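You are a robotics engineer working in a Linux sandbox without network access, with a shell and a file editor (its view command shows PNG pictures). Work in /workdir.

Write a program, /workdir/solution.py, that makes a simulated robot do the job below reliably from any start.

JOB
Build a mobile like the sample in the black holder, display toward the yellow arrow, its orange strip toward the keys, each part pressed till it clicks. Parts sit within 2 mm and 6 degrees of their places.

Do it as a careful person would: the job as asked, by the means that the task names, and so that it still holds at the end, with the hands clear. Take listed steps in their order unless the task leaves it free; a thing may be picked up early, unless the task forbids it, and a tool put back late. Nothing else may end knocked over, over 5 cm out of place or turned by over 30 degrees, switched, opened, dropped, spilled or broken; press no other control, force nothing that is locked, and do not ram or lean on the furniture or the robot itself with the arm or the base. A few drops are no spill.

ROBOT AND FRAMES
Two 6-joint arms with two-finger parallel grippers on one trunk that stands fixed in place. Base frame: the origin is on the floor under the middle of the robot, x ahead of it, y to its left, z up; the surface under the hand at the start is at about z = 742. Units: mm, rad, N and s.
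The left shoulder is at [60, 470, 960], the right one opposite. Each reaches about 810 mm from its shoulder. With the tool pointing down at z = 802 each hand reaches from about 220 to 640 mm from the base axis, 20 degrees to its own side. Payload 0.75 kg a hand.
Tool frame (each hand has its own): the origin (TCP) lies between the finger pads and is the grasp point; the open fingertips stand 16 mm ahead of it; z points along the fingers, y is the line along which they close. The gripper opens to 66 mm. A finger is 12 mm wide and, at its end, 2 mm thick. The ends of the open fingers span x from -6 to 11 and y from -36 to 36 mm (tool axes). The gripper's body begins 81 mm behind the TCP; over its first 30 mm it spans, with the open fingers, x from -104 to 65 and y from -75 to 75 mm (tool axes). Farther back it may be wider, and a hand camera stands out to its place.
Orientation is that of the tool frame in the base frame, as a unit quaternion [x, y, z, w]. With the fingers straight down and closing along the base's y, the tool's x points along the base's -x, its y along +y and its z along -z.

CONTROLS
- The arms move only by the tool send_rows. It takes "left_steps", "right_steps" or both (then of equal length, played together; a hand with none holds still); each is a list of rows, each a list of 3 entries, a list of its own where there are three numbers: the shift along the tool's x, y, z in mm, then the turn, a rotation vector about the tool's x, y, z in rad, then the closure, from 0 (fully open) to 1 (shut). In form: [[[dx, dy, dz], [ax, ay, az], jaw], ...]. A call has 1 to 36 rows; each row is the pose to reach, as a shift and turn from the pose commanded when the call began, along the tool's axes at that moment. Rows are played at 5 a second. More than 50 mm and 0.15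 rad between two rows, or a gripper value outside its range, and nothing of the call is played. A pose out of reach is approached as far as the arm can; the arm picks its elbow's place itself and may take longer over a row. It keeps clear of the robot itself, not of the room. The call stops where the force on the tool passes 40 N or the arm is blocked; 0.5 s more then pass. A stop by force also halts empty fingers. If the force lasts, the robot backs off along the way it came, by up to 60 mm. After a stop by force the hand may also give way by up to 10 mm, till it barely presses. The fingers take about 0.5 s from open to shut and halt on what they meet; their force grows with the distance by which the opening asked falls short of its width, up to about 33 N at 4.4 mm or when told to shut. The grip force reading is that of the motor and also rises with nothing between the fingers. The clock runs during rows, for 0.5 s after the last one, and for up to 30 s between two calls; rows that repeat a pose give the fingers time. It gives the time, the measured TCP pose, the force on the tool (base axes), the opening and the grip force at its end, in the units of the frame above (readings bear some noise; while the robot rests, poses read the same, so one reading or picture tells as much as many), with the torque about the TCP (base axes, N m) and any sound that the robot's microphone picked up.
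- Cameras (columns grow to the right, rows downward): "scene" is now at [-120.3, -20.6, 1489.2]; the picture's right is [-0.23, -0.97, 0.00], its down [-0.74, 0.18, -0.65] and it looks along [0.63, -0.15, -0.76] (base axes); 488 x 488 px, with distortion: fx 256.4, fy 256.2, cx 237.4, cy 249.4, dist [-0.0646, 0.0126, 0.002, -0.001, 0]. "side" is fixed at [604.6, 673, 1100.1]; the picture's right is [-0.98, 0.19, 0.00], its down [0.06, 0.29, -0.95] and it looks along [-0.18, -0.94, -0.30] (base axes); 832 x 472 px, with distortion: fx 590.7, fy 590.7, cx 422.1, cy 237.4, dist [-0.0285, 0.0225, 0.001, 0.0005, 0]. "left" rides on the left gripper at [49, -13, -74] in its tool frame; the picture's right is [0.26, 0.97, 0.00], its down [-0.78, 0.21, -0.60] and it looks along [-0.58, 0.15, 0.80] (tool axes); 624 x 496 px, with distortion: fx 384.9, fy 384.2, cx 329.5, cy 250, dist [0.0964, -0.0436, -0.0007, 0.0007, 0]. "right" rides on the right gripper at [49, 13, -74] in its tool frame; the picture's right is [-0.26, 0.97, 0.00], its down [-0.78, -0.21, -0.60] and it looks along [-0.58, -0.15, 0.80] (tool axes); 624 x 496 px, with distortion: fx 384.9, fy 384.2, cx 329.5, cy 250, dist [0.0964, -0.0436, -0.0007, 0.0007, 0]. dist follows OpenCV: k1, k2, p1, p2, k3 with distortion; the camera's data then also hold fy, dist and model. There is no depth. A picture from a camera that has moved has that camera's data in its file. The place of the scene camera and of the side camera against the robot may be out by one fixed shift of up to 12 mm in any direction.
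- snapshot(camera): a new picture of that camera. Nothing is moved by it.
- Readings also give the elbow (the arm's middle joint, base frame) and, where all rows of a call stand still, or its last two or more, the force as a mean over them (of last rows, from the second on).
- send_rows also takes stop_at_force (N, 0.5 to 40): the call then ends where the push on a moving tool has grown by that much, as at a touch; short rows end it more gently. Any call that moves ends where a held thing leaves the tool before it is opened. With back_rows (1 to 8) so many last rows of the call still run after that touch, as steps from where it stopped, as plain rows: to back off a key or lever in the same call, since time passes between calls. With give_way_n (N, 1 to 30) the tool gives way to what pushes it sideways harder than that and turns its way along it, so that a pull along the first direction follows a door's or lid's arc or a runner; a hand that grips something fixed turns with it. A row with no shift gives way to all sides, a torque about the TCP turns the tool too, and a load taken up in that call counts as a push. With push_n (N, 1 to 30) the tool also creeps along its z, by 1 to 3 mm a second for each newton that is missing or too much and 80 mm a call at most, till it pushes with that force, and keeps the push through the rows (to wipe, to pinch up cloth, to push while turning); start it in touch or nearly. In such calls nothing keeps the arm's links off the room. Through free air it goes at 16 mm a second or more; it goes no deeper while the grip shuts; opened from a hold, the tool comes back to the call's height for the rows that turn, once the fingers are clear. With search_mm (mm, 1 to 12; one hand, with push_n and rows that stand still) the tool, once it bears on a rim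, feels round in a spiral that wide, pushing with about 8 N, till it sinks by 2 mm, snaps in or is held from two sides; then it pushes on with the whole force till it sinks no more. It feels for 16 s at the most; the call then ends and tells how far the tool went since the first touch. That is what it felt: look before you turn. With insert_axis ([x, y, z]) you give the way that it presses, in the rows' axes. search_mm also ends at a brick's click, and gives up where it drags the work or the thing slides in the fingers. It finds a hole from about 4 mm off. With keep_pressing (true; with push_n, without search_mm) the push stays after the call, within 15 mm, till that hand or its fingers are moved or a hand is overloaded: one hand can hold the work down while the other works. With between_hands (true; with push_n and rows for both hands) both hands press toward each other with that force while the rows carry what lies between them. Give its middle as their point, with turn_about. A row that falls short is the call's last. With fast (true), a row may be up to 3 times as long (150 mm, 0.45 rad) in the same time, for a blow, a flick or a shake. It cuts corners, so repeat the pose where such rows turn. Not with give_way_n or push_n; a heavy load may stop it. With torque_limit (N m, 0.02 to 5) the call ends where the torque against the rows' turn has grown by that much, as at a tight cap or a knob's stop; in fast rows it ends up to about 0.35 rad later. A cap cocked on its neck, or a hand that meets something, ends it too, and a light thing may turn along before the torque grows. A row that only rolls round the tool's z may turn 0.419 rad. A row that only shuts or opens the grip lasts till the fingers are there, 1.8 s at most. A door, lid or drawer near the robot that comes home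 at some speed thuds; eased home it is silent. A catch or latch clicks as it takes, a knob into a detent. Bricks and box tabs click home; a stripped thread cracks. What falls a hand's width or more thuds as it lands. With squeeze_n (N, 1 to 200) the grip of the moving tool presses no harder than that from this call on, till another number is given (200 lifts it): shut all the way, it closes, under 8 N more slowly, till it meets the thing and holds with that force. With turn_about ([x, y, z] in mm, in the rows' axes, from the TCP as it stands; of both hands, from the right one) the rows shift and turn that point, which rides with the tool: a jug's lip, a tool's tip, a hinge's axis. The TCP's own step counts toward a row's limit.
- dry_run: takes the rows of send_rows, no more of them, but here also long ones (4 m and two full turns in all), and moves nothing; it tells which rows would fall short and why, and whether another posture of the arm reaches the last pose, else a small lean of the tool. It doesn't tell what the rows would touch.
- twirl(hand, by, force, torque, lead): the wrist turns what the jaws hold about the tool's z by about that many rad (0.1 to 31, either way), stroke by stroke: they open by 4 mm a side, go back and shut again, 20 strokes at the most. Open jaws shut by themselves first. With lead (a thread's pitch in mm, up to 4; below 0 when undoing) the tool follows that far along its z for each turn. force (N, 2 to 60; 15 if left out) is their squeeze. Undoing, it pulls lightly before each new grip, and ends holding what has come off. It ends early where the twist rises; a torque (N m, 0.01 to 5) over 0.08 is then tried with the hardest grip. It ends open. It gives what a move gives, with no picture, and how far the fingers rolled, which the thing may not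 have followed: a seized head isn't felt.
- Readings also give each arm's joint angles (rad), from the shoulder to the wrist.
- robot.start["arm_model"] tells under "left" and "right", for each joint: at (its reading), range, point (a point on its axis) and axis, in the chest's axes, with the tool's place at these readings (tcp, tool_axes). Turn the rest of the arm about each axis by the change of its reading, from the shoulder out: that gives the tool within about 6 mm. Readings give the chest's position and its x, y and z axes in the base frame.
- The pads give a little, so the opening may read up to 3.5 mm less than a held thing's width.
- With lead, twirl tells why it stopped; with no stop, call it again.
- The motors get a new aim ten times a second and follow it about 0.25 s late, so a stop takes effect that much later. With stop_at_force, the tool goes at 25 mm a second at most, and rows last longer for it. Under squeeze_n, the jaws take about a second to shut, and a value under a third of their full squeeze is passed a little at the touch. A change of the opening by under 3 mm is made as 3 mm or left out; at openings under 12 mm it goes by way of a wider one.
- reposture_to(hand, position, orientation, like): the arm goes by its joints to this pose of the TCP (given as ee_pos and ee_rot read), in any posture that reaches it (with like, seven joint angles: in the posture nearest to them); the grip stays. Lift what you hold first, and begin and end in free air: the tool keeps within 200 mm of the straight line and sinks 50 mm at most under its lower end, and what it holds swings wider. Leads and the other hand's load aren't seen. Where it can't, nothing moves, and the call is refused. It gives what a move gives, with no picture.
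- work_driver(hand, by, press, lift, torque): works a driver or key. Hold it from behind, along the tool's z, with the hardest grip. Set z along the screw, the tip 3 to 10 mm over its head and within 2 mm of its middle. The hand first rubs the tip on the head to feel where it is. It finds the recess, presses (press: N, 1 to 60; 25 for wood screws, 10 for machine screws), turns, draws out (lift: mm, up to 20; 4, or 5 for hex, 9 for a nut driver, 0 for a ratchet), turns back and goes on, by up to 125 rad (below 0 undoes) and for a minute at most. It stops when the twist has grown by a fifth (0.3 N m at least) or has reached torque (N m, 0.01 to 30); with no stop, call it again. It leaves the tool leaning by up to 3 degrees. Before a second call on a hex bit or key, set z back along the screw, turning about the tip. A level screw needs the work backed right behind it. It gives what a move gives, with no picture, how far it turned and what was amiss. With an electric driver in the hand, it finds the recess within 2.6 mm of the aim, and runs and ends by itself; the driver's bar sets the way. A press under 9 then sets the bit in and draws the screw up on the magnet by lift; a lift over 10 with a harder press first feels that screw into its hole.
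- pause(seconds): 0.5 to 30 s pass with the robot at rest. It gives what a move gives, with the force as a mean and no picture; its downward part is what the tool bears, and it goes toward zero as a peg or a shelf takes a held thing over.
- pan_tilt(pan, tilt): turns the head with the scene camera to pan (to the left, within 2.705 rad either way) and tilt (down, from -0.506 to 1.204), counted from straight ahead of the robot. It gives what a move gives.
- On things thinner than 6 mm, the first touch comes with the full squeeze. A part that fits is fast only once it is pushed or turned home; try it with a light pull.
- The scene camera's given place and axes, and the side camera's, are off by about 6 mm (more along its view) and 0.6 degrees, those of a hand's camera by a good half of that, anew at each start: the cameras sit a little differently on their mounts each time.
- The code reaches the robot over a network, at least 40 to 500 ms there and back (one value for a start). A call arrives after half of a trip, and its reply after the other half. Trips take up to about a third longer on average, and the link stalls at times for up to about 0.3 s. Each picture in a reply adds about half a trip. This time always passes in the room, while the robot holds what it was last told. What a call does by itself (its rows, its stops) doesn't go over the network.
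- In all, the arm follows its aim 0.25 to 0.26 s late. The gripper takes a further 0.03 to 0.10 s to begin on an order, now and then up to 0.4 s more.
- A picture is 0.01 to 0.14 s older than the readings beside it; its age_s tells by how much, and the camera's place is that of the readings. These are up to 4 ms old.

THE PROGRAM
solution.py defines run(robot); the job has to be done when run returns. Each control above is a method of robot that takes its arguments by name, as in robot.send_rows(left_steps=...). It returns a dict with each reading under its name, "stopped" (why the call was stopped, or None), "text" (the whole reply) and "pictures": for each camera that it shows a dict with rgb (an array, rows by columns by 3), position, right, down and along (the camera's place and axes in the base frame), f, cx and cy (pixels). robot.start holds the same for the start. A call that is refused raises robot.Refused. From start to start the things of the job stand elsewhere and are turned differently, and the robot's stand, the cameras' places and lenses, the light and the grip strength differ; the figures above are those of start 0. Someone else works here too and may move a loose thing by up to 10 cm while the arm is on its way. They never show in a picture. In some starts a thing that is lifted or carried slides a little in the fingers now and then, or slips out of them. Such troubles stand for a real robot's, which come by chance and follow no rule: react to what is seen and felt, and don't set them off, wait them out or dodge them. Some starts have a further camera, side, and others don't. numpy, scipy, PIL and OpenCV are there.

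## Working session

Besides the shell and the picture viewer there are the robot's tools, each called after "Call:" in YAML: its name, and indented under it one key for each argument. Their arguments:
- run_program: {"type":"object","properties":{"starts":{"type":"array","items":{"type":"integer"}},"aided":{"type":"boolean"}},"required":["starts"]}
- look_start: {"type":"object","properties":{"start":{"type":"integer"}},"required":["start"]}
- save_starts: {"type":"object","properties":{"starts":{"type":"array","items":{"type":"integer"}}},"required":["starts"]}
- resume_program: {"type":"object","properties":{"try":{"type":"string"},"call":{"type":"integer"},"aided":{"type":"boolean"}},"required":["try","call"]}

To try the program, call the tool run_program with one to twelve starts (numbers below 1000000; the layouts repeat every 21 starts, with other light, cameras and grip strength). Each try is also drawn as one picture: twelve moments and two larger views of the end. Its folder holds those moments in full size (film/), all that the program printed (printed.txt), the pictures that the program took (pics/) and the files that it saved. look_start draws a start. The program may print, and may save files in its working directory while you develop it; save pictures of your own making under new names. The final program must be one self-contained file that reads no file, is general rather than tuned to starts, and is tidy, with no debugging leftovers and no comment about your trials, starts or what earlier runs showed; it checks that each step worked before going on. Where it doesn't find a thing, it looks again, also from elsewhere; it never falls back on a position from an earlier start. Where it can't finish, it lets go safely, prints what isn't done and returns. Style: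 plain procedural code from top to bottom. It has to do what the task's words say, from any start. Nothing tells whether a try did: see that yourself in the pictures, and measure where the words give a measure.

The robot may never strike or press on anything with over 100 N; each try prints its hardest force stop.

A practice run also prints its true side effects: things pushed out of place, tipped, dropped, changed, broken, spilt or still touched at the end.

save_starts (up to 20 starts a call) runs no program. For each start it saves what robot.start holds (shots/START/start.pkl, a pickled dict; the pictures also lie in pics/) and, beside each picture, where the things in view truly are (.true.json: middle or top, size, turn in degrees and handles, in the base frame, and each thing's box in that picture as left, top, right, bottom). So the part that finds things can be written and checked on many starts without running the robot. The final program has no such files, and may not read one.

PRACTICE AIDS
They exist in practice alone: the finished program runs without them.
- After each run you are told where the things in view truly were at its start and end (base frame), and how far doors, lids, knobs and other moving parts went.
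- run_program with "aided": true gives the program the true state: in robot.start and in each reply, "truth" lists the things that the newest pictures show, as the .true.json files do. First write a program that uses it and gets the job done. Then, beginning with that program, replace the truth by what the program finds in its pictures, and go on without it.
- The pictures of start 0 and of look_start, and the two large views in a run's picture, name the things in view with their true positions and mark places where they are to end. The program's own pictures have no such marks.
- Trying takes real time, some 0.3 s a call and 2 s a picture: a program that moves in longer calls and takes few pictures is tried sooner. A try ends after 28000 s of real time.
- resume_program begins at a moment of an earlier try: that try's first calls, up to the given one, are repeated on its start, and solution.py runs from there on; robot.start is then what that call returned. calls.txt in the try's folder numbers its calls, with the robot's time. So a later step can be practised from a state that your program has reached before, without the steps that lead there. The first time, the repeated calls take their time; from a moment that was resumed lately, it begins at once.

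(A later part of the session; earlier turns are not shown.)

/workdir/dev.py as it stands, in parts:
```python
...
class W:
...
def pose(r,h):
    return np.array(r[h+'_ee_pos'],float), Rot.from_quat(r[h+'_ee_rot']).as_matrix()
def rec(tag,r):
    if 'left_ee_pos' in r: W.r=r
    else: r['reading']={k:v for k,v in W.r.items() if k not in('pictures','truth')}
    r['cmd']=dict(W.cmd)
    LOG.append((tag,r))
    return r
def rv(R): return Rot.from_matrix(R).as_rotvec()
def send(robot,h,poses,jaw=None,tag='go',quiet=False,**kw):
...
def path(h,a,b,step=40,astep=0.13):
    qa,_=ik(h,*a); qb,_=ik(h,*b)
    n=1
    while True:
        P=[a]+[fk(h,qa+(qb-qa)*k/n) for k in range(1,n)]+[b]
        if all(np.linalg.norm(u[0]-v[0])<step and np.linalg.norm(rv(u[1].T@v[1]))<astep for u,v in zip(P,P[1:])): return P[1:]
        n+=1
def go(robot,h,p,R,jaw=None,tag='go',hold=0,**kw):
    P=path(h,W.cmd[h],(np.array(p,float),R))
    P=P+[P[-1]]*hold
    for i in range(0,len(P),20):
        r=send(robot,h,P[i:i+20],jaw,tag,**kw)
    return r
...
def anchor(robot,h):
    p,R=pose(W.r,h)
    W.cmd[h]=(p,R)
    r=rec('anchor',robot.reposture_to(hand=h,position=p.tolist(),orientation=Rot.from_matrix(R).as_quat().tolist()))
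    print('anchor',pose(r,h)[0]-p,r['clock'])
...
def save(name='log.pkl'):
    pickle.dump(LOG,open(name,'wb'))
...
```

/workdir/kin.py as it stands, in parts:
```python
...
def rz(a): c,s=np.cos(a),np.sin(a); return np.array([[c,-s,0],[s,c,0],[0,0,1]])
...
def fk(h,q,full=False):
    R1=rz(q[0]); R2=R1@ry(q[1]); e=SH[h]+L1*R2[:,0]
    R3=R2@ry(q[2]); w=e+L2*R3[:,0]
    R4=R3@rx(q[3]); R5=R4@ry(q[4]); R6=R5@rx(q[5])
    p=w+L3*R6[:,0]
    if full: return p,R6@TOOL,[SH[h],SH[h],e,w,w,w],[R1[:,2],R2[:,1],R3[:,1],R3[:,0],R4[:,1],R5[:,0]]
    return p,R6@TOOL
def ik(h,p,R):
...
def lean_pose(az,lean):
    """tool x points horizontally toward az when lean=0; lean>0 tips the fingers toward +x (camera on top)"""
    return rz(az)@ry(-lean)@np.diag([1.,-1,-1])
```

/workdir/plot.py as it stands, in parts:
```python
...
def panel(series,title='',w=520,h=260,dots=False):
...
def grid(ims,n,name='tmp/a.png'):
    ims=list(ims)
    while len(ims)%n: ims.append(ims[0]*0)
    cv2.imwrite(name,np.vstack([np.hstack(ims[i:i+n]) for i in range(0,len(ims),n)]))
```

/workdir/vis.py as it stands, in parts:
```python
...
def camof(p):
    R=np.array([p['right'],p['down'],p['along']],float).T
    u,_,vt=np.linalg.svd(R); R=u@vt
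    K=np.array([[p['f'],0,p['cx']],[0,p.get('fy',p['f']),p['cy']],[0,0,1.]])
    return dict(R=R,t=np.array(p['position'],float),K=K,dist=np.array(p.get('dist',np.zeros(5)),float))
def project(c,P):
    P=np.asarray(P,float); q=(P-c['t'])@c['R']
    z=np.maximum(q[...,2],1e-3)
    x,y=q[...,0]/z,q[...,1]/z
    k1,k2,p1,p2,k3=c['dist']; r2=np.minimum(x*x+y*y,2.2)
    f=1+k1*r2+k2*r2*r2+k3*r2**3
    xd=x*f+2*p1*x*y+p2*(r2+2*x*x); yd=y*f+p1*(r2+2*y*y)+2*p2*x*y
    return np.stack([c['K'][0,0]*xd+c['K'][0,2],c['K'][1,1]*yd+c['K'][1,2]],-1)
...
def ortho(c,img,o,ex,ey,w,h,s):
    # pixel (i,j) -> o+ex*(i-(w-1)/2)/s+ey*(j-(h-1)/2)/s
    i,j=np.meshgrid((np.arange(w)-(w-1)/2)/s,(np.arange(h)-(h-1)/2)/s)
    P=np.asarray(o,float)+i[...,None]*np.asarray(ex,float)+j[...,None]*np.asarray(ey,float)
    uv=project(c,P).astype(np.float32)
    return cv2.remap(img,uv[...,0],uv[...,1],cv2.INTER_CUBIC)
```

View /workdir/tmp/a.png

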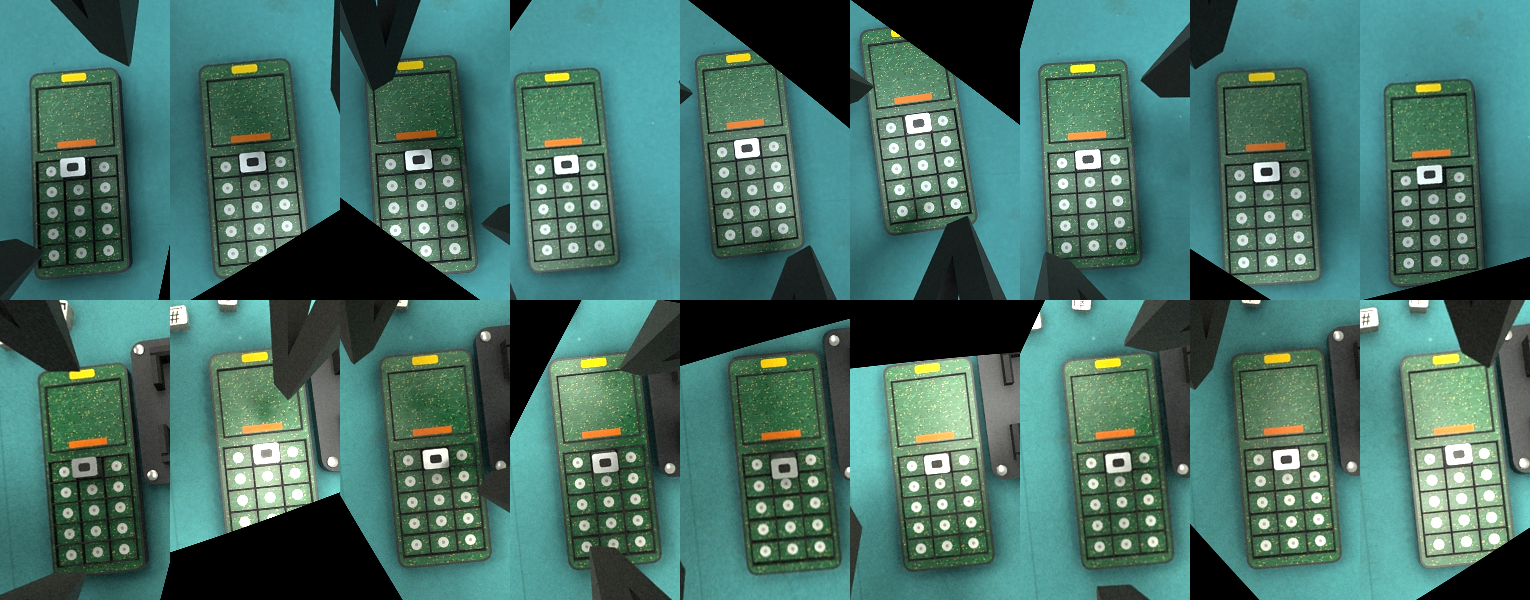

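```bash
cd /workdir; cat > bodyfit.py <<'EOF'
from vis import *
from kin import *
from scipy.optimize import least_squares
from scipy.spatial.transform import Rotation as Rot
PX,PY,Y0=17.2,13.2,-2.0
def model(PX=PX,PY=PY,Y0=Y0):
    F=[]
    for r in range(5):
        for c in (-1,0,1):
            if (r,c)!=(0,0): F.append(('dome',[c*PX,Y0-r*PY,0]))
    F+=[('nav',[0,Y0,6]),('orange',[0,13.5,0]),('yellow',[0,61,0])]
    return F
def draw(F,s,w,h,o=(0,0)):
    k=4; im=np.zeros((h*k,w*k,3),np.uint8); im[:]=(50,110,65)
    f=lambda x,y:(int(round(((x-o[0])*s+w/2)*k-.5)),int(round((-(y-o[1])*s+h/2)*k-.5)))
    for n,(x,y,z) in F:
        if n=='dome': cv2.circle(im,f(x,y),int(3.3*s*k),(200,200,200),-1); cv2.circle(im,f(x,y),int(1.1*s*k),(150,150,150),-1)
        if n=='nav': cv2.rectangle(im,f(x-7.5,y-5.5),f(x+7.5,y+5.5),(210,210,210),-1); cv2.rectangle(im,f(x-3.5,y-2.5),f(x+3.5,y+2.5),(40,40,40),-1)
        if n=='orange': cv2.rectangle(im,f(x-12,y-2),f(x+12,y+2),(230,110,30),-1)
        if n=='yellow': cv2.rectangle(im,f(x-8,y-2.5),f(x+8,y+2.5),(250,220,20),-1)
    return cv2.resize(im,(w,h),interpolation=cv2.INTER_AREA).astype(np.float32)
def peak(m):
    _,v,_,(i,j)=cv2.minMaxLoc(m)
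    if not(0<i<m.shape[1]-1 and 0<j<m.shape[0]-1): return None,0
    f=lambda a,b,c:0.5*(a-c)/(a-2*b+c)
    return np.array([i+f(*m[j,i-1:i+2])-(m.shape[1]-1)/2,j+f(*m[j-1:j+2,i])-(m.shape[0]-1)/2]),v
def find(p,B,yaw,F):
    c=camof(p); img=p['rgb'].astype(np.float32); best=(-1,)
    T=draw(F,1.2,66,158)[...,0]
    for da in range(-14,15,2):
      for sc in (0.88,0.94,1,1.06):
        R=rz(np.radians(yaw+da))
        im=ortho(c,img,B,R[:,0]*sc,-R[:,1]*sc,160,260,1.2)[...,0]
        d,v=peak(cv2.matchTemplate(im-cv2.GaussianBlur(im,(0,0),6),T-cv2.GaussianBlur(T,(0,0),6),cv2.TM_CCOEFF_NORMED))
        if v>best[0]: best=(v,R,B+sc*(R[:,0]*d[0]-R[:,1]*d[1])/1.2,sc)
    v,R,t,sc=best
    t=c['t']+(t-c['t'])/sc
    P=np.array([f[1] for f in F],float)
    for it,rad in enumerate((4,2,1,1)):
        s=5; obs={}
        for k,(n,x) in enumerate(F):
            w,h={'dome':(48,48),'nav':(60,46),'orange':(140,34),'yellow':(100,36)}[n]
            ch=np.array([1,0,-1. ]) if n in('orange','yellow') else np.array([.5,0,.5])
            o=t+R@x
            im=ortho(c,img,o,R[:,0],-R[:,1],w+2*rad*s,h+2*rad*s,s)@ch
            Tm=cv2.GaussianBlur(draw([F[k]],s,w,h,x),(0,0),1.5)@ch
            d,vv=peak(cv2.matchTemplate(im.astype(np.float32),Tm.astype(np.float32),cv2.TM_CCOEFF_NORMED))
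            if vv>(0.88 if it>1 else 0.7):
                uv=project(c,o+(R[:,0]*d[0]-R[:,1]*d[1])/s)
                if 25<uv[0]<600 and 25<uv[1]<470: obs[k]=uv
        if len(obs)<7: return None
        K=list(obs); U=np.array([obs[k] for k in K])
        res=lambda x:(project(c,t+x[:3]+P[K]@(Rot.from_rotvec(x[3:]/50).as_matrix()@R).T)-U).ravel()
        o=least_squares(res,np.zeros(6),loss='soft_l1',f_scale=0.5)
        t=t+o.x[:3]; R=Rot.from_rotvec(o.x[3:]/50).as_matrix()@R
    return dict(c=c,R=R,t=t,obs=obs,rms=np.sqrt(np.mean(o.fun**2)))
if __name__=='__main__':
    out={}
    for run,B,yaw in (('006_start0',[438,146,751],-51),('006_start13',[311,-111,751],-1)):
        L=pickle.load(open(f'runs/{run}/log.pkl','rb')); out[run]=[]
        for t,r in L:
            if 'taken' in r:
                h,p=list(r['pictures'].items())[0]
                f=find(p,np.array(B,float),yaw,model())
                if f is None: print('miss'); continue
                f.update(tag=t,h=h,reading=r['reading'],cmd=r['cmd'],age=p['age_s']); out[run].append(f)
        print(run,[(len(f['obs']),round(f['rms'],2)) for f in out[run]][:40])
    pickle.dump(out,open('tmp/obs.pkl','wb'))
EOF
time python3 bodyfit.py | sed 's/np.float64//g'
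cat > ba.py <<'EOF'
from bodyfit import *
out=pickle.load(open('tmp/obs.pkl','rb'))
V=[f for r in out.values() for f in r if f['tag']=='view' and len(f['obs'])>12]
def pts(m):
    P=np.array([f[1] for f in model(PX,m[0],Y0)],float); P[14:]=P[14:]+m[1:10].reshape(3,3); return P
def res(x):
    P=pts(x[:10]); o=[]
    for i,f in enumerate(V):
        y=x[14+6*i:20+6*i]; K=list(f['obs'])
        c=dict(f['c']); Km=c['K'].copy(); Km[0,0]+=x[10]; Km[1,1]+=x[11]; Km[0,2]+=x[12]; Km[1,2]+=x[13]; c['K']=Km
        o.append((project(c,f['t']+y[:3]+P[K]@(Rot.from_rotvec(y[3:]/50).as_matrix()@f['R']).T)-np.array([f['obs'][k] for k in K])).ravel())
    return np.concatenate(o)
x=np.zeros(14+6*len(V)); x[0]=PY
o=least_squares(res,x,loss='soft_l1',f_scale=0.3,max_nfev=15)
print(o.x[0],pts(o.x[:10])[14:].round(2),o.x[10:14].round(2),np.sqrt(np.mean(o.fun**2)),np.median(abs(o.fun)))
EOF
time python3 ba.py
```

```text
Traceback (most recent call last):
  File "/workdir/bodyfit.py", line 64, in <module>
    f=find(p,np.array(B,float),yaw,model())
  File "/workdir/bodyfit.py", line 35, in find
    if v>best[0]: best=(v,R,B+sc*(R[:,0]*d[0]-R[:,1]*d[1])/1.2,sc)
                                         ~^^^
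TypeError: 'NoneType' object is not subscriptable

real	0m25.019s
user	0m23.656s
sys	0m0.821s
Traceback (most recent call last):
  File "/workdir/ba.py", line 2, in <module>
    out=pickle.load(open('tmp/obs.pkl','rb'))
                    ~~~~^^^^^^^^^^^^^^^^^^^^
FileNotFoundError: [Errno 2] No such file or directory: 'tmp/obs.pkl'

real	0m1.156s
user	0m1.153s
sys	0m0.162s
```

```bash
cd /workdir; sed -i 's/best=(-1,)/best=(0,)/; s/    v,R,t,sc=best/    if best[0]==0: return None\n    v,R,t,sc=best/' bodyfit.py; export OMP_NUM_THREADS=1; time python3 bodyfit.py | sed 's/np.float64//g'; time python3 ba.py
```

```text
006_start0 [(16, (0.25)), (16, (0.39)), (16, (0.31)), (9, (0.19)), (13, (0.35)), (13, (0.19)), (9, (0.28)), (15, (0.39)), (13, (0.4)), (15, (0.44)), (15, (0.33)), (15, (0.15)), (16, (0.25)), (15, (0.28)), (15, (0.11)), (16, (0.23)), (16, (0.27)), (15, (0.15)), (14, (0.12)), (16, (0.18)), (15, (0.28)), (14, (0.2)), (15, (0.13)), (16, (0.15)), (16, (0.33)), (16, (0.15)), (14, (0.37)), (15, (0.14)), (16, (0.3)), (13, (0.21)), (9, (0.15)), (13, (0.26)), (15, (0.32)), (13, (0.2)), (16, (0.13)), (15, (0.36)), (15, (0.44)), (15, (0.43)), (15, (0.42)), (15, (0.44))]
006_start13 [(16, (0.26)), (16, (0.19)), (16, (0.42)), (14, (0.3)), (10, (0.32)), (16, (0.35)), (16, (0.2)), (16, (0.19)), (16, (0.28)), (16, (0.16)), (16, (0.16)), (16, (0.18)), (16, (0.22)), (16, (0.17)), (16, (0.13)), (15, (0.14)), (15, (0.17)), (16, (0.2)), (15, (0.19)), (16, (0.19)), (15, (0.19)), (16, (0.15)), (15, (0.19)), (15, (0.18)), (16, (0.16)), (15, (0.14)), (15, (0.19)), (16, (0.12)), (16, (0.2)), (16, (0.27)), (16, (0.13)), (16, (0.33)), (15, (0.2)), (15, (0.27)), (13, (0.42)), (15, (0.3)), (16, (0.21)), (16, (0.2)), (15, (0.2)), (15, (0.19))]
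13.440277955590227 [[-2.000e-02 -1.980e+00  6.870e+00]
 [ 1.000e-02  1.500e+01  3.400e-01]
 [-1.000e-02  6.107e+01  7.000e-02]] [-1.38 -1.06 -0.2  -1.38] 0.060847556823330554 0.03462514523735649
real	3m33.242s
user	3m32.043s
sys	0m1.050s

real	0m23.447s
user	0m22.934s
sys	0m0.428s
```

```bash
cd /workdir; cat > refit.py <<'EOF'
from bodyfit import *
out=pickle.load(open('tmp/obs.pkl','rb'))
P=np.array([f[1] for f in model(17.2,13.44,-2)],float); P[14:]=[[0,-2,6.87],[0,15,.3],[0,61.07,.07]]
for run,V in out.items():
    L=pickle.load(open(f'runs/{run}/log.pkl','rb'))
    pics=[list(r['pictures'].values())[0] for t,r in L if 'taken' in r]
    assert len(pics)==len(V)
    for f,p in zip(V,pics):
        K=list(f['obs']); U=np.array([f['obs'][k] for k in K]); c,R,t=f['c'],f['R'],f['t']
        res=lambda x:(project(c,t+x[:3]+P[K]@(Rot.from_rotvec(x[3:]/50).as_matrix()@R).T)-U).ravel()
        o=least_squares(res,np.zeros(6),loss='soft_l1',f_scale=0.2)
        f['t']=t+o.x[:3]; f['R']=Rot.from_rotvec(o.x[3:]/50).as_matrix()@R; f['rgb']=p['rgb']; f['rms']=np.sqrt(np.mean(o.fun**2))
pickle.dump(out,open('tmp/obs2.pkl','wb'))
V=[f for f in out['006_start0'] if f['tag']=='view']
ims=[]
for z in (0,1.5):
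  S=[]
  for f in V:
    im=ortho(f['c'],f['rgb'].astype(np.float32),f['t']+f['R'][:,2]*z,f['R'][:,0],-f['R'][:,1],561,1121,8)
    im[im.sum(2)==0]=np.nan; S.append(im/np.nanmean(im[600:900,150:400])*100)
  ims.append(np.nan_to_num(np.nanmedian(S,0)))
cv2.imwrite('tmp/a.png',np.clip(np.hstack(ims),0,255).astype(np.uint8)[...,::-1])
np.save('tmp/bodyavg.npy',ims)
EOF
python3 refit.py 2>&1 | grep -v Warn
```

```text
(no output)
```

View /workdir/tmp/a.png

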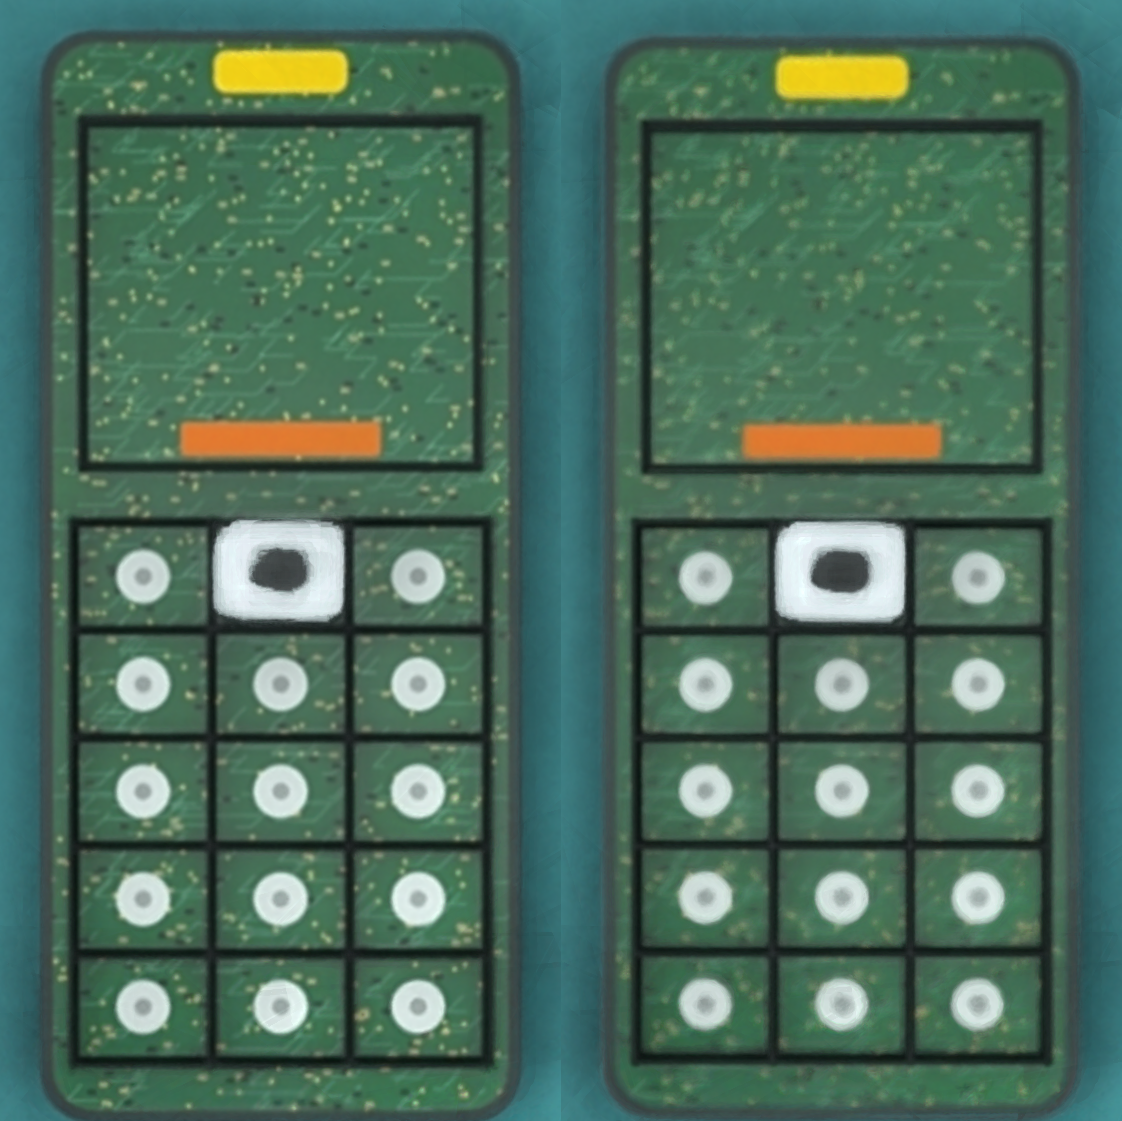

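```bash
cd /workdir; cat > errfit.py <<'EOF'
from bodyfit import *
np.set_printoptions(precision=2,suppress=True,linewidth=170)
out=pickle.load(open('tmp/obs2.pkl','rb'))
def qm(r,h):
    a=np.array(r[h+'_joint angles']); s=-1 if h=='left' else 1
    return np.array([s*a[0],a[1]-1.3753,a[3]-0.1953,s*a[4],a[5],s*a[6]])
E=lambda v:Rot.from_rotvec(v).as_matrix()
def prep(V):
    prev=None;sg=np.zeros(6)
    for f in V:
        h=f['h']; q=qm(f['reading'],h); p,R,O,A=fk(h,q,True); f.update(q=q,O=np.array(O),A=np.array(A),p=p,Rt=R)
        if prev is not None: sg=np.where(abs(q-prev)>0.0025,np.sign(q-prev),sg)
        prev=q; f['sg']=sg
        ms=[(0.8,(O[1]+O[2])/2,1),(0.7,(O[2]+O[3])/2,2),(0.9,O[3]+R[:,2]*70,5)]
        f['tau']=np.array([sum(m*np.cross(x-O[j],[0,0,-9.81e-3])@A[j] for m,x,k in ms if k>=j) for j in range(6)])
        c=f['c']; s=16.6/17.2
        f['Rb']=c['R'].T@f['R']; f['tb']=c['R'].T@(f['t']-c['t'])*s+f['Rb']@[0,-2*s,0]
def pred(f,x):
    d=x[:6]+x[6:12]*f['tau']+x[12:18]*f['sg']+x[30:36]*np.tanh(f['tau']/0.03)
    R,t=f['c']['R'],f['c']['t']
    t=t+f['Rt']@x[18:21]*100; R=f['Rt']@E(x[21:24])@f['Rt'].T@R
    for j in range(5,-1,-1):
        M=E(f['A'][j]*d[j]); R=M@R; t=f['O'][j]+M@(t-f['O'][j])
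    return t+R@f['tb'],R@f['Rb']
if __name__=='__main__':
  for run,B,yaw in (('006_start0',[438,146,749],-51),('006_start13',[311,-111,749],-1)):
    V=out[run]; prep(V); V=[f for f in V if f['tag']=='view' and len(f['obs'])>11]
    def res(x):
        o=[]
        for f in V:
            t,R=pred(f,x)
            o.append(np.r_[t-B-x[24:27]*100,Rot.from_matrix(R@(E(x[27:30])@rz(np.radians(yaw))).T).as_rotvec()*100])
        return np.array(o)
    base=list(range(24,30))
    for name,idx in (('none',[]),('offs',list(range(6))),('offs+cam',list(range(6))+list(range(18,24))),('+flex',list(range(12))+list(range(18,24))),('+play',list(range(24))),('+gplay',list(range(24))+list(range(30,36)))):
        idx=idx+base
        def full(y): x=np.zeros(36); x[idx]=y; return x
        w=np.ones(36)*3; w[24:30]=[100,100,100,100,100,60]
        o=least_squares(lambda y:np.r_[res(full(y)).ravel(),y*w[idx]],np.zeros(len(idx)),loss='soft_l1'); x=full(o.x)
        print(run,name,res(x).std(0))
        if name[0]=='+': print('   off',np.degrees(x[:6]),'flex',np.degrees(x[6:12]),'play',np.degrees(x[12:18]),'\n   cam',x[18:21]*100,np.degrees(x[21:24]),'obj',x[24:27]*100,np.degrees(x[27:30]),'g',np.degrees(x[30:]))
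EOF
OMP_NUM_THREADS=1 python3 errfit.py
```

```text
006_start0 none [6.47 7.93 5.84 0.97 0.58 1.77]
006_start0 offs [1.72 2.03 0.53 0.38 0.5  0.33]
006_start0 offs+cam [0.12 0.17 0.15 0.16 0.13 0.08]
006_start0 +flex [0.11 0.17 0.15 0.16 0.13 0.08]
   off [-2.48  0.1   0.08  6.   -1.28 -3.5 ] flex [-0.    0.01 -0.02  0.04  0.01  0.  ] play [0. 0. 0. 0. 0. 0.] 
   cam [-3.31  3.31  2.93] [0.01 0.11 4.32] obj [-0.02  0.09  0.02] [-0.19  0.24 -0.46] g [0. 0. 0. 0. 0. 0.]
006_start0 +play [0.11 0.16 0.15 0.16 0.13 0.09]
   off [-2.48  0.09  0.1   5.99 -1.28 -3.41] flex [-0.    0.01 -0.02  0.02 -0.03  0.  ] play [ 0.01  0.01  0.02  0.    0.01 -0.02] 
   cam [-3.36  3.25  3.1 ] [0.01 0.11 4.24] obj [-0.03  0.09  0.02] [-0.21  0.24 -0.45] g [0. 0. 0. 0. 0. 0.]
006_start0 +gplay [0.09 0.15 0.15 0.16 0.13 0.08]
   off [-2.48  0.06  0.04  5.99 -1.27 -2.94] flex [ 0.    0.   -0.02  0.05  0.2   0.  ] play [ 0.01  0.02  0.02  0.    0.01 -0.02] 
   cam [-3.42  2.88  3.03] [0.01 0.11 3.78] obj [-0.02  0.08  0.01] [-0.2   0.25 -0.46] g [ 0.    0.06  0.04 -0.01 -0.03  0.  ]
006_start13 none [2.84 2.47 2.38 1.24 1.03 0.78]
006_start13 offs [0.63 0.79 0.35 0.22 0.44 0.1 ]
006_start13 offs+cam [0.22 0.24 0.2  0.13 0.15 0.07]
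006_start13 +flex [0.21 0.24 0.18 0.18 0.19 0.07]
   off [-0.41 -0.22 -0.25  2.64 -0.98  1.63] flex [-0.    0.05  0.08  0.55 -0.43  0.  ] play [0. 0. 0. 0. 0. 0.] 
   cam [-0.86  0.64  2.94] [ 0.   -0.08  2.18] obj [ 0.59  0.73 -0.16] [-0.45  0.03  0.64] g [0. 0. 0. 0. 0. 0.]
006_start13 +play [0.19 0.21 0.15 0.17 0.18 0.07]
   off [-0.4  -0.26 -0.15  2.61 -0.93  1.29] flex [ 0.    0.05  0.04  0.51 -0.4   0.  ] play [ 0.02 -0.01 -0.03 -0.01 -0.04 -0.  ] 
   cam [-1.02  0.94  3.19] [ 0.01 -0.09  2.53] obj [ 0.58  0.71 -0.15] [-0.46  0.02  0.67] g [0. 0. 0. 0. 0. 0.]
006_start13 +gplay [0.17 0.2  0.15 0.17 0.18 0.07]
   off [-0.4  -0.15 -0.08  2.61 -0.94  2.07] flex [ 0.    0.05  0.06  0.66 -0.65  0.  ] play [ 0.02 -0.01 -0.04 -0.01 -0.04 -0.  ] 
   cam [-0.83  0.27  3.22] [ 0.01 -0.09  1.73] obj [ 0.52  0.61 -0.13] [-0.47  0.01  0.69] g [ 0.   -0.15 -0.08 -0.02  0.05  0.  ]
```

```bash
cd /workdir; cat >> dev.py <<'EOF'
def qm(r,h):
    a=np.array(r[h+'_joint angles']); s=-1 if h=='left' else 1
    return np.array([s*a[0],a[1]-1.3753,a[3]-0.1953,s*a[4],a[5],s*a[6]])
EOF
cat > solution.py <<'EOF'
import sys
sys.path.insert(0,'/workdir')
from dev import *
def run(robot):
    rec('start',robot.start)
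    h='left'
    anchor(robot,h)
    far=robot.start['left_ee_pos'][0]>360
    p,R=(np.array([470,0,900.]),lean_pose(0,np.radians(20))) if far else (np.array([380,180,900.]),lean_pose(np.pi,0))
    print(ik(h,p,R))
    go(robot,h,p,R)
    for k in range(12): send(robot,h,[W.cmd[h]],tag='zero',quiet=True)
    for k in range(4): rec('pause',robot.pause(seconds=2))
    q0=ik(h,p,R)[0]
    a=0
    for sg,n in ((1,12),(-1,24),(1,24),(-1,12)):
        for k in range(n):
            a+=sg*0.002
            send(robot,h,[fk(h,q0+a)],tag='tri',quiet=True)
    for k in range(12):
        sg=1 if k%2 else -1
        send(robot,h,[fk(h,q0+sg*0.03)]*2+[fk(h,q0+sg*0.02),fk(h,q0+sg*0.01),fk(h,q0),fk(h,q0)],tag='side',quiet=True)
    for k in range(12):
        sg=1 if k%2 else -1
        send(robot,h,[fk(h,q0+sg*0.002*a*(-1)**a) for a in range(10,-1,-1) for _ in range(2)],tag='dith',quiet=True)
    save()
EOF
```

```text
(no output)
```

Call:
run_program:
  starts: [0,1]

```text
start 0: the program ran to its end; ended at 188 s after 114 calls; force stops 0; side effects: none; picture: runs/007_start0/film.png
truly, at the start (base frame, mm): keypad phone body middle [438.0, 146.0, 749.0], turned -51.0 degrees; small display middle [618.0, 91.0, 755.0], turned -74.0 degrees; call keycap middle [353.0, 1.0, 745.0], turned 52.0 degrees; end keycap middle [517.0, -417.0, 745.0], turned 163.0 degrees; one keycap middle [426.0, -372.0, 745.0], turned -48.0 degrees; two keycap middle [627.0, -231.0, 745.0], turned -168.0 degrees; three keycap middle [344.0, -256.0, 745.0], turned 147.0 degrees; four keycap middle [569.0, -333.0, 745.0], turned 0.0 degrees; five keycap middle [332.0, -296.0, 745.0], turned -147.0 degrees; six keycap middle [602.0, -158.0, 745.0], turned 93.0 degrees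; seven keycap middle [482.0, -167.0, 745.0], turned -166.0 degrees; eight keycap middle [314.0, 50.0, 745.0], turned -2.0 degrees; nine keycap middle [420.0, -198.0, 745.0], turned 152.0 degrees; star keycap middle [570.0, -156.0, 745.0], turned 108.0 degrees; zero keycap middle [539.0, 98.0, 745.0], turned 138.0 degrees; hash keycap middle [297.0, -202.0, 745.0], turned -150.0 degrees
truly, at the end (base frame, mm): keypad phone body middle [438.0, 146.0, 749.0], turned -51.0 degrees; small display middle [618.0, 91.0, 755.0], turned -74.0 degrees; call keycap middle [353.0, 1.0, 745.0], turned 52.0 degrees; end keycap middle [517.0, -417.0, 745.0], turned 163.0 degrees; one keycap middle [426.0, -372.0, 745.0], turned -48.0 degrees; two keycap middle [627.0, -231.0, 745.0], turned -168.0 degrees; three keycap middle [344.0, -256.0, 745.0], turned 147.0 degrees; four keycap middle [569.0, -333.0, 745.0], turned 0.0 degrees; five keycap middle [332.0, -296.0, 745.0], turned -147.0 degrees; six keycap middle [602.0, -158.0, 745.0], turned 93.0 degrees; seven keycap middle [482.0, -167.0, 745.0], turned -166.0 degrees; eight keycap middle [314.0, 50.0, 745.0], turned -2.0 degrees; nine keycap middle [420.0, -198.0, 745.0], turned 152.0 degrees; star keycap middle [570.0, -156.0, 745.0], turned 108.0 degrees; zero keycap middle [539.0, 98.0, 745.0], turned 138.0 degrees; hash keycap middle [297.0, -202.0, 745.0], turned -150.0 degrees
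anchor [-0.9  0.6 -7.8] 0.9
(array([-0.73625743, -1.02840875,  1.44795566,  0.        ,  1.15124942,
       -0.73625743]), np.float64(453.9053453089091))
go n 6 err [ -1.6   1.9 -11.5] [1.15 1.49 0.34] F [4.1, -3.3, -1.9] w 65.9 None 1.6s 2.9

start 1: the program crashed; ended at 148 s after 104 calls; force stops 0; side effects: none; picture: runs/007_start1/film.png
truly, at the start (base frame, mm): keypad phone body middle [259.0, 42.0, 749.0], turned -46.0 degrees; small display middle [378.0, 123.0, 755.0], turned -49.0 degrees; call keycap middle [524.0, 82.0, 745.0], turned 21.0 degrees; end keycap middle [508.0, -164.0, 745.0], turned -119.0 degrees; one keycap middle [463.0, -103.0, 745.0], turned 51.0 degrees; two keycap middle [424.0, 176.0, 745.0], turned -74.0 degrees; three keycap middle [314.0, -71.0, 745.0], turned -105.0 degrees; four keycap middle [475.0, -198.0, 745.0], turned -163.0 degrees; five keycap middle [514.0, -239.0, 745.0], turned 59.0 degrees; six keycap middle [525.0, -15.0, 745.0], turned -125.0 degrees; seven keycap middle [510.0, -87.0, 745.0], turned -30.0 degrees; eight keycap middle [404.0, -102.0, 745.0], turned -97.0 degrees; nine keycap middle [357.0, 216.0, 745.0], turned -105.0 degrees; star keycap middle [364.0, -38.0, 745.0], turned 171.0 degrees; zero keycap middle [585.0, 46.0, 745.0], turned -102.0 degrees; hash keycap middle [469.0, 194.0, 745.0], turned 122.0 degrees
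truly, at the end (base frame, mm): keypad phone body middle [259.0, 42.0, 749.0], turned -46.0 degrees; small display middle [378.0, 123.0, 755.0], turned -49.0 degrees; call keycap middle [524.0, 82.0, 745.0], turned 21.0 degrees; end keycap middle [508.0, -164.0, 745.0], turned -119.0 degrees; one keycap middle [463.0, -103.0, 745.0], turned 51.0 degrees; two keycap middle [424.0, 176.0, 745.0], turned -74.0 degrees; three keycap middle [314.0, -71.0, 745.0], turned -105.0 degrees; four keycap middle [475.0, -198.0, 745.0], turned -163.0 degrees; five keycap middle [514.0, -239.0, 745.0], turned 59.0 degrees; six keycap middle [525.0, -15.0, 745.0], turned -125.0 degrees; seven keycap middle [510.0, -87.0, 745.0], turned -30.0 degrees; eight keycap middle [404.0, -102.0, 745.0], turned -97.0 degrees; nine keycap middle [357.0, 216.0, 745.0], turned -105.0 degrees; star keycap middle [364.0, -38.0, 745.0], turned 171.0 degrees; zero keycap middle [585.0, 46.0, 745.0], turned -102.0 degrees; hash keycap middle [469.0, 194.0, 745.0], turned 122.0 degrees
anchor [-0.7 -0.2 -3.9] 1.0
(array([-0.94219031, -0.40454137,  0.38013262,  0.28497975,  1.39172118,
        2.17712139]), np.float64(594.9407037711691))
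go n 20 err [ -1.1   5.7 -12.5] [1.04 1.37 0.84] F [-5.2, 7.2, -1.2] w 66.1 None 3.3s 6.0
go n 5 err [  0.    5.7 -13.7] [1.01 1.47 0.88] F [-4.0, 6.4, 0.4] w 66.1 None 1.7s 8.2
Traceback (most recent call last):
  File "solution.py", line 25, in run
    send(robot,h,[fk(h,q0+sg*0.002*a*(-1)**a) for a in range(10,-1,-1) for _ in range(2)],tag='dith',quiet=True)
    ~~~~^^^^^^^^^^^^^^^^^^^^^^^^^^^^^^^^^^^^^^^^^^^^^^^^^^^^^^^^^^^^^^^^^^^^^^^^^^^^^^^^^^^^^^^^^^^^^^^^^^^^^^^^
  File "/workdir/dev.py", line 22, in send
    r=rec(tag,robot.send_rows(**{h+'_steps':rows},**kw))
              ~~~~~~~~~~~~~~~^^^^^^^^^^^^^^^^^^^^^^^^^^
Refused: row 3 steps farther than a row can; nothing moved
```

```bash
cd /workdir; python3 -c "
from dev import *; from plot import *
import glob
P=[]
for d in sorted(glob.glob('runs/007*')):
  L=pickle.load(open(d+'/log.pkl','rb')); h='left'
  S=[(ik(h,*r['cmd'][h])[0],qm(r,h)) for t,r in L[3:] if 'left_ee_pos' in r and t!='go']
  C=np.array([s[0] for s in S]); M=np.array([s[1] for s in S]); n=np.arange(len(C))
  P+=[panel([(n,(C[:,j]-C[0,j])*1000),(n,(M[:,j]-C[0,j])*1000)],d+' joint %d cmd blue, meas red'%j) for j in range(6)]
grid(P,3)
"
```

```text
Traceback (most recent call last):
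  File "<string>", line 6, in <module>
    L=pickle.load(open(d+'/log.pkl','rb')); h='left'
                  ~~~~^^^^^^^^^^^^^^^^^^^
FileNotFoundError: [Errno 2] No such file or directory: 'runs/007_start1/log.pkl'
```

View /workdir/tmp/a.png

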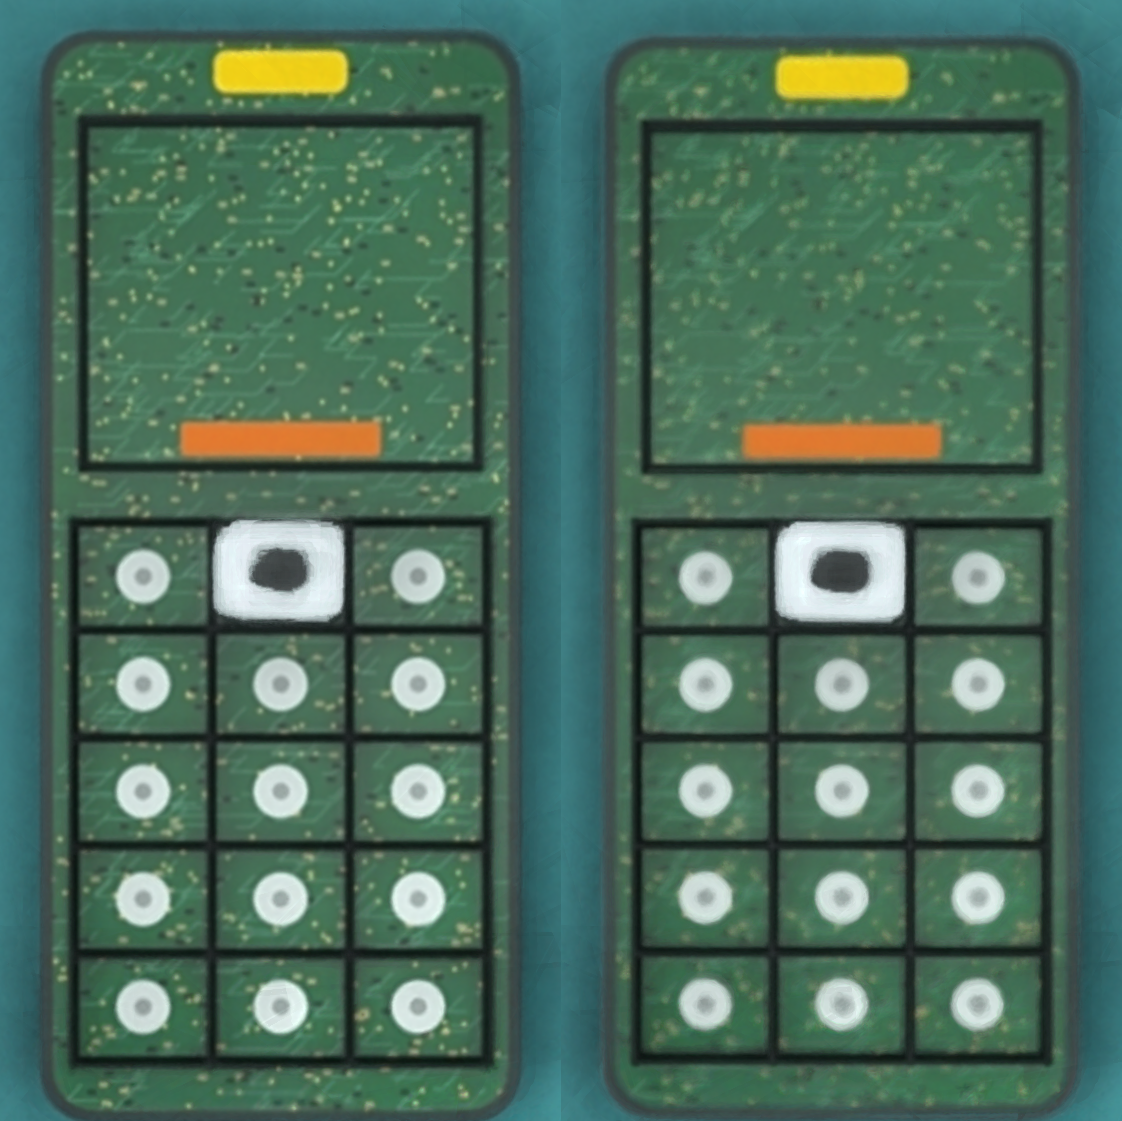

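```bash
cd /workdir; python3 -c "
from dev import *; from plot import *
import glob
P=[]
for d in ['runs/007_start0']:
  L=pickle.load(open(d+'/log.pkl','rb')); h='left'
  S=[(ik(h,*r['cmd'][h])[0],qm(r,h)) for t,r in L[3:] if 'left_ee_pos' in r and t!='go']
  C=np.array([s[0] for s in S]); M=np.array([s[1] for s in S]); n=np.arange(len(C))
  P+=[panel([(n,(C[:,j]-C[0,j])*1000),(n,(M[:,j]-C[0,j])*1000)],d+' joint %d cmd blue, meas red'%j) for j in range(6)]
grid(P,3,'tmp/b.png')
"
```

```text
(no output)
```

View /workdir/tmp/b.png

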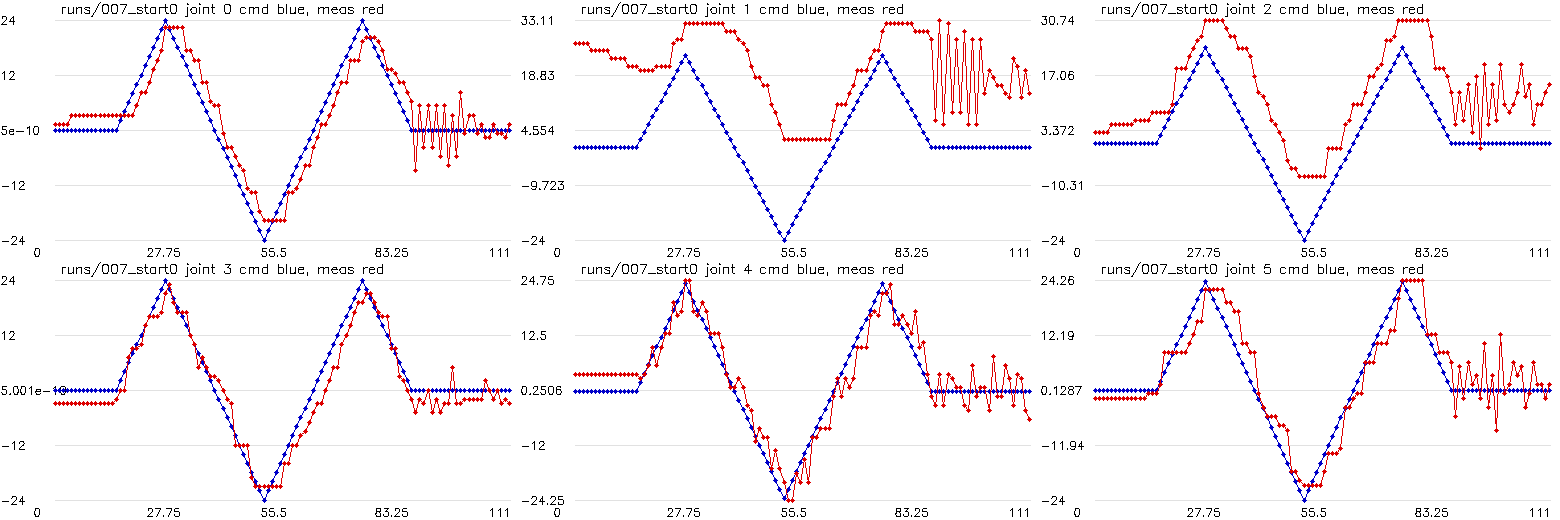

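```bash
cd /workdir; cat >> dev.py <<'EOF'
def jac(h,q):
    p,R,O,A=fk(h,q,True)
    return np.array([np.r_[np.cross(a,p-o),a] for o,a in zip(O,A)]).T
def tau(r,h):
    J=jac(h,qm(r,h)); return J.T@np.r_[np.array(r[h+'_ft_force'])/1000,r[h+'_ft_torque']]
EOF
python3 -c "
from dev import *; from plot import *
np.set_printoptions(precision=1,suppress=True,linewidth=170)
L=pickle.load(open('runs/007_start0/log.pkl','rb')); h='left'
S=[(ik(h,*r['cmd'][h])[0]-qm(r,h),tau(r,h),t) for t,r in L[3:] if 'left_ee_pos' in r and t!='go']
D=np.array([s[0] for s in S])*1000; T=np.array([s[1] for s in S]); tg=np.array([s[2] for s in S])
grid([panel([(D[tg==k,j],T[tg==k,j]) for k in ('tri','side','dith','zero')],'joint %d torque vs cmd-meas'%j,dots=True) for j in range(6)],3,'tmp/b.png')
for t,r in L[3:]:
  if t in('dith','side'):
    p,R=pose(r,h); pc,Rc=r['cmd'][h]; print(t,p-pc,rv(R@Rc.T)*1000,r['left_ft_force'],r['left_ft_torque'])
"
```

```text
side [-3.7 -2.7 -4.4] [2. 8. 0.] [1.0, -1.8, 2.4] [-0.06, -0.03, 0.04]
side [ -4.3   6.4 -17.7] [34. 38.  2.] [0.6, 0.2, -3.0] [0.02, 0.03, -0.09]
side [-2.4 -0.9 -4. ] [2. 6. 0.] [-0.7, -0.8, 1.6] [-0.05, 0.0, 0.07]
side [ -4.5   6.7 -17.6] [34. 36.  0.] [0.9, 0.1, -2.7] [0.03, 0.02, -0.07]
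side [-2.6 -0.9 -4.1] [ 6. 12. -2.] [-0.2, 0.8, 0.7] [-0.07, -0.02, 0.05]
side [ -3.6   6.5 -16.7] [30. 34.  2.] [0.2, -0.2, -1.8] [0.06, 0.0, -0.08]
side [-2.4 -2.5 -3.4] [2. 8. 0.] [0.9, -0.4, 1.4] [-0.08, -0.01, 0.11]
side [ -4.7   6.6 -18.2] [28. 36. -2.] [1.8, -0.3, -2.1] [0.01, 0.1, -0.06]
side [-2.7 -2.4 -3.8] [ 2.  6. -2.] [0.0, -0.7, 2.0] [-0.02, 0.05, 0.07]
side [ -4.    7.1 -16.4] [36. 34.  0.] [0.3, 0.2, -1.9] [0.03, -0.01, -0.08]
side [-3.6 -1.3 -3.9] [4. 8. 6.] [0.7, -1.0, 1.9] [-0.04, 0.1, 0.05]
side [ -4.6   7.9 -17.6] [30. 38.  0.] [0.7, 0.6, -3.4] [0.09, 0.05, -0.07]
dith [-3.5  2.5 -8.5] [16. 20.  2.] [-1.6, 2.2, 0.3] [-0.04, -0.05, -0.01]
dith [ -1.5   2.6 -10.3] [14. 18.  2.] [0.2, -0.3, 0.3] [0.0, -0.04, -0.06]
dith [ -3.3   4.7 -10.5] [24. 28. -2.] [-1.6, 2.6, -1.3] [-0.03, 0.01, -0.05]
dith [ -3.9   2.4 -10.4] [16. 20. -2.] [-0.7, -1.4, -0.3] [0.05, 0.0, 0.02]
dith [ -5.    4.8 -12.3] [20. 26.  0.] [0.9, -1.3, -0.3] [0.02, 0.05, -0.01]
dith [-4.3  3.3 -9.2] [22. 22.  2.] [-1.4, 1.7, -0.8] [-0.01, -0.06, 0.02]
dith [-4.9  3.1 -9.4] [20. 22.  0.] [-2.2, 2.1, 0.0] [-0.02, 0.05, 0.0]
dith [ -1.1   2.3 -11.6] [16. 20. -2.] [1.9, -2.4, -0.3] [0.04, 0.05, -0.02]
dith [ -3.4   3.5 -11.5] [24. 24.  0.] [-0.2, 0.5, -0.6] [-0.05, 0.03, -0.03]
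dith [-3.6  1.9 -8.2] [14. 18.  0.] [-0.9, 1.0, -0.5] [-0.03, -0.04, 0.02]
dith [ -4.3   1.9 -12.3] [18. 22.  0.] [0.9, -1.0, -1.0] [-0.03, -0.01, -0.01]
dith [ -3.4   3.  -10.1] [14. 18.  2.] [1.4, -0.4, -0.6] [0.06, -0.02, -0.01]
```

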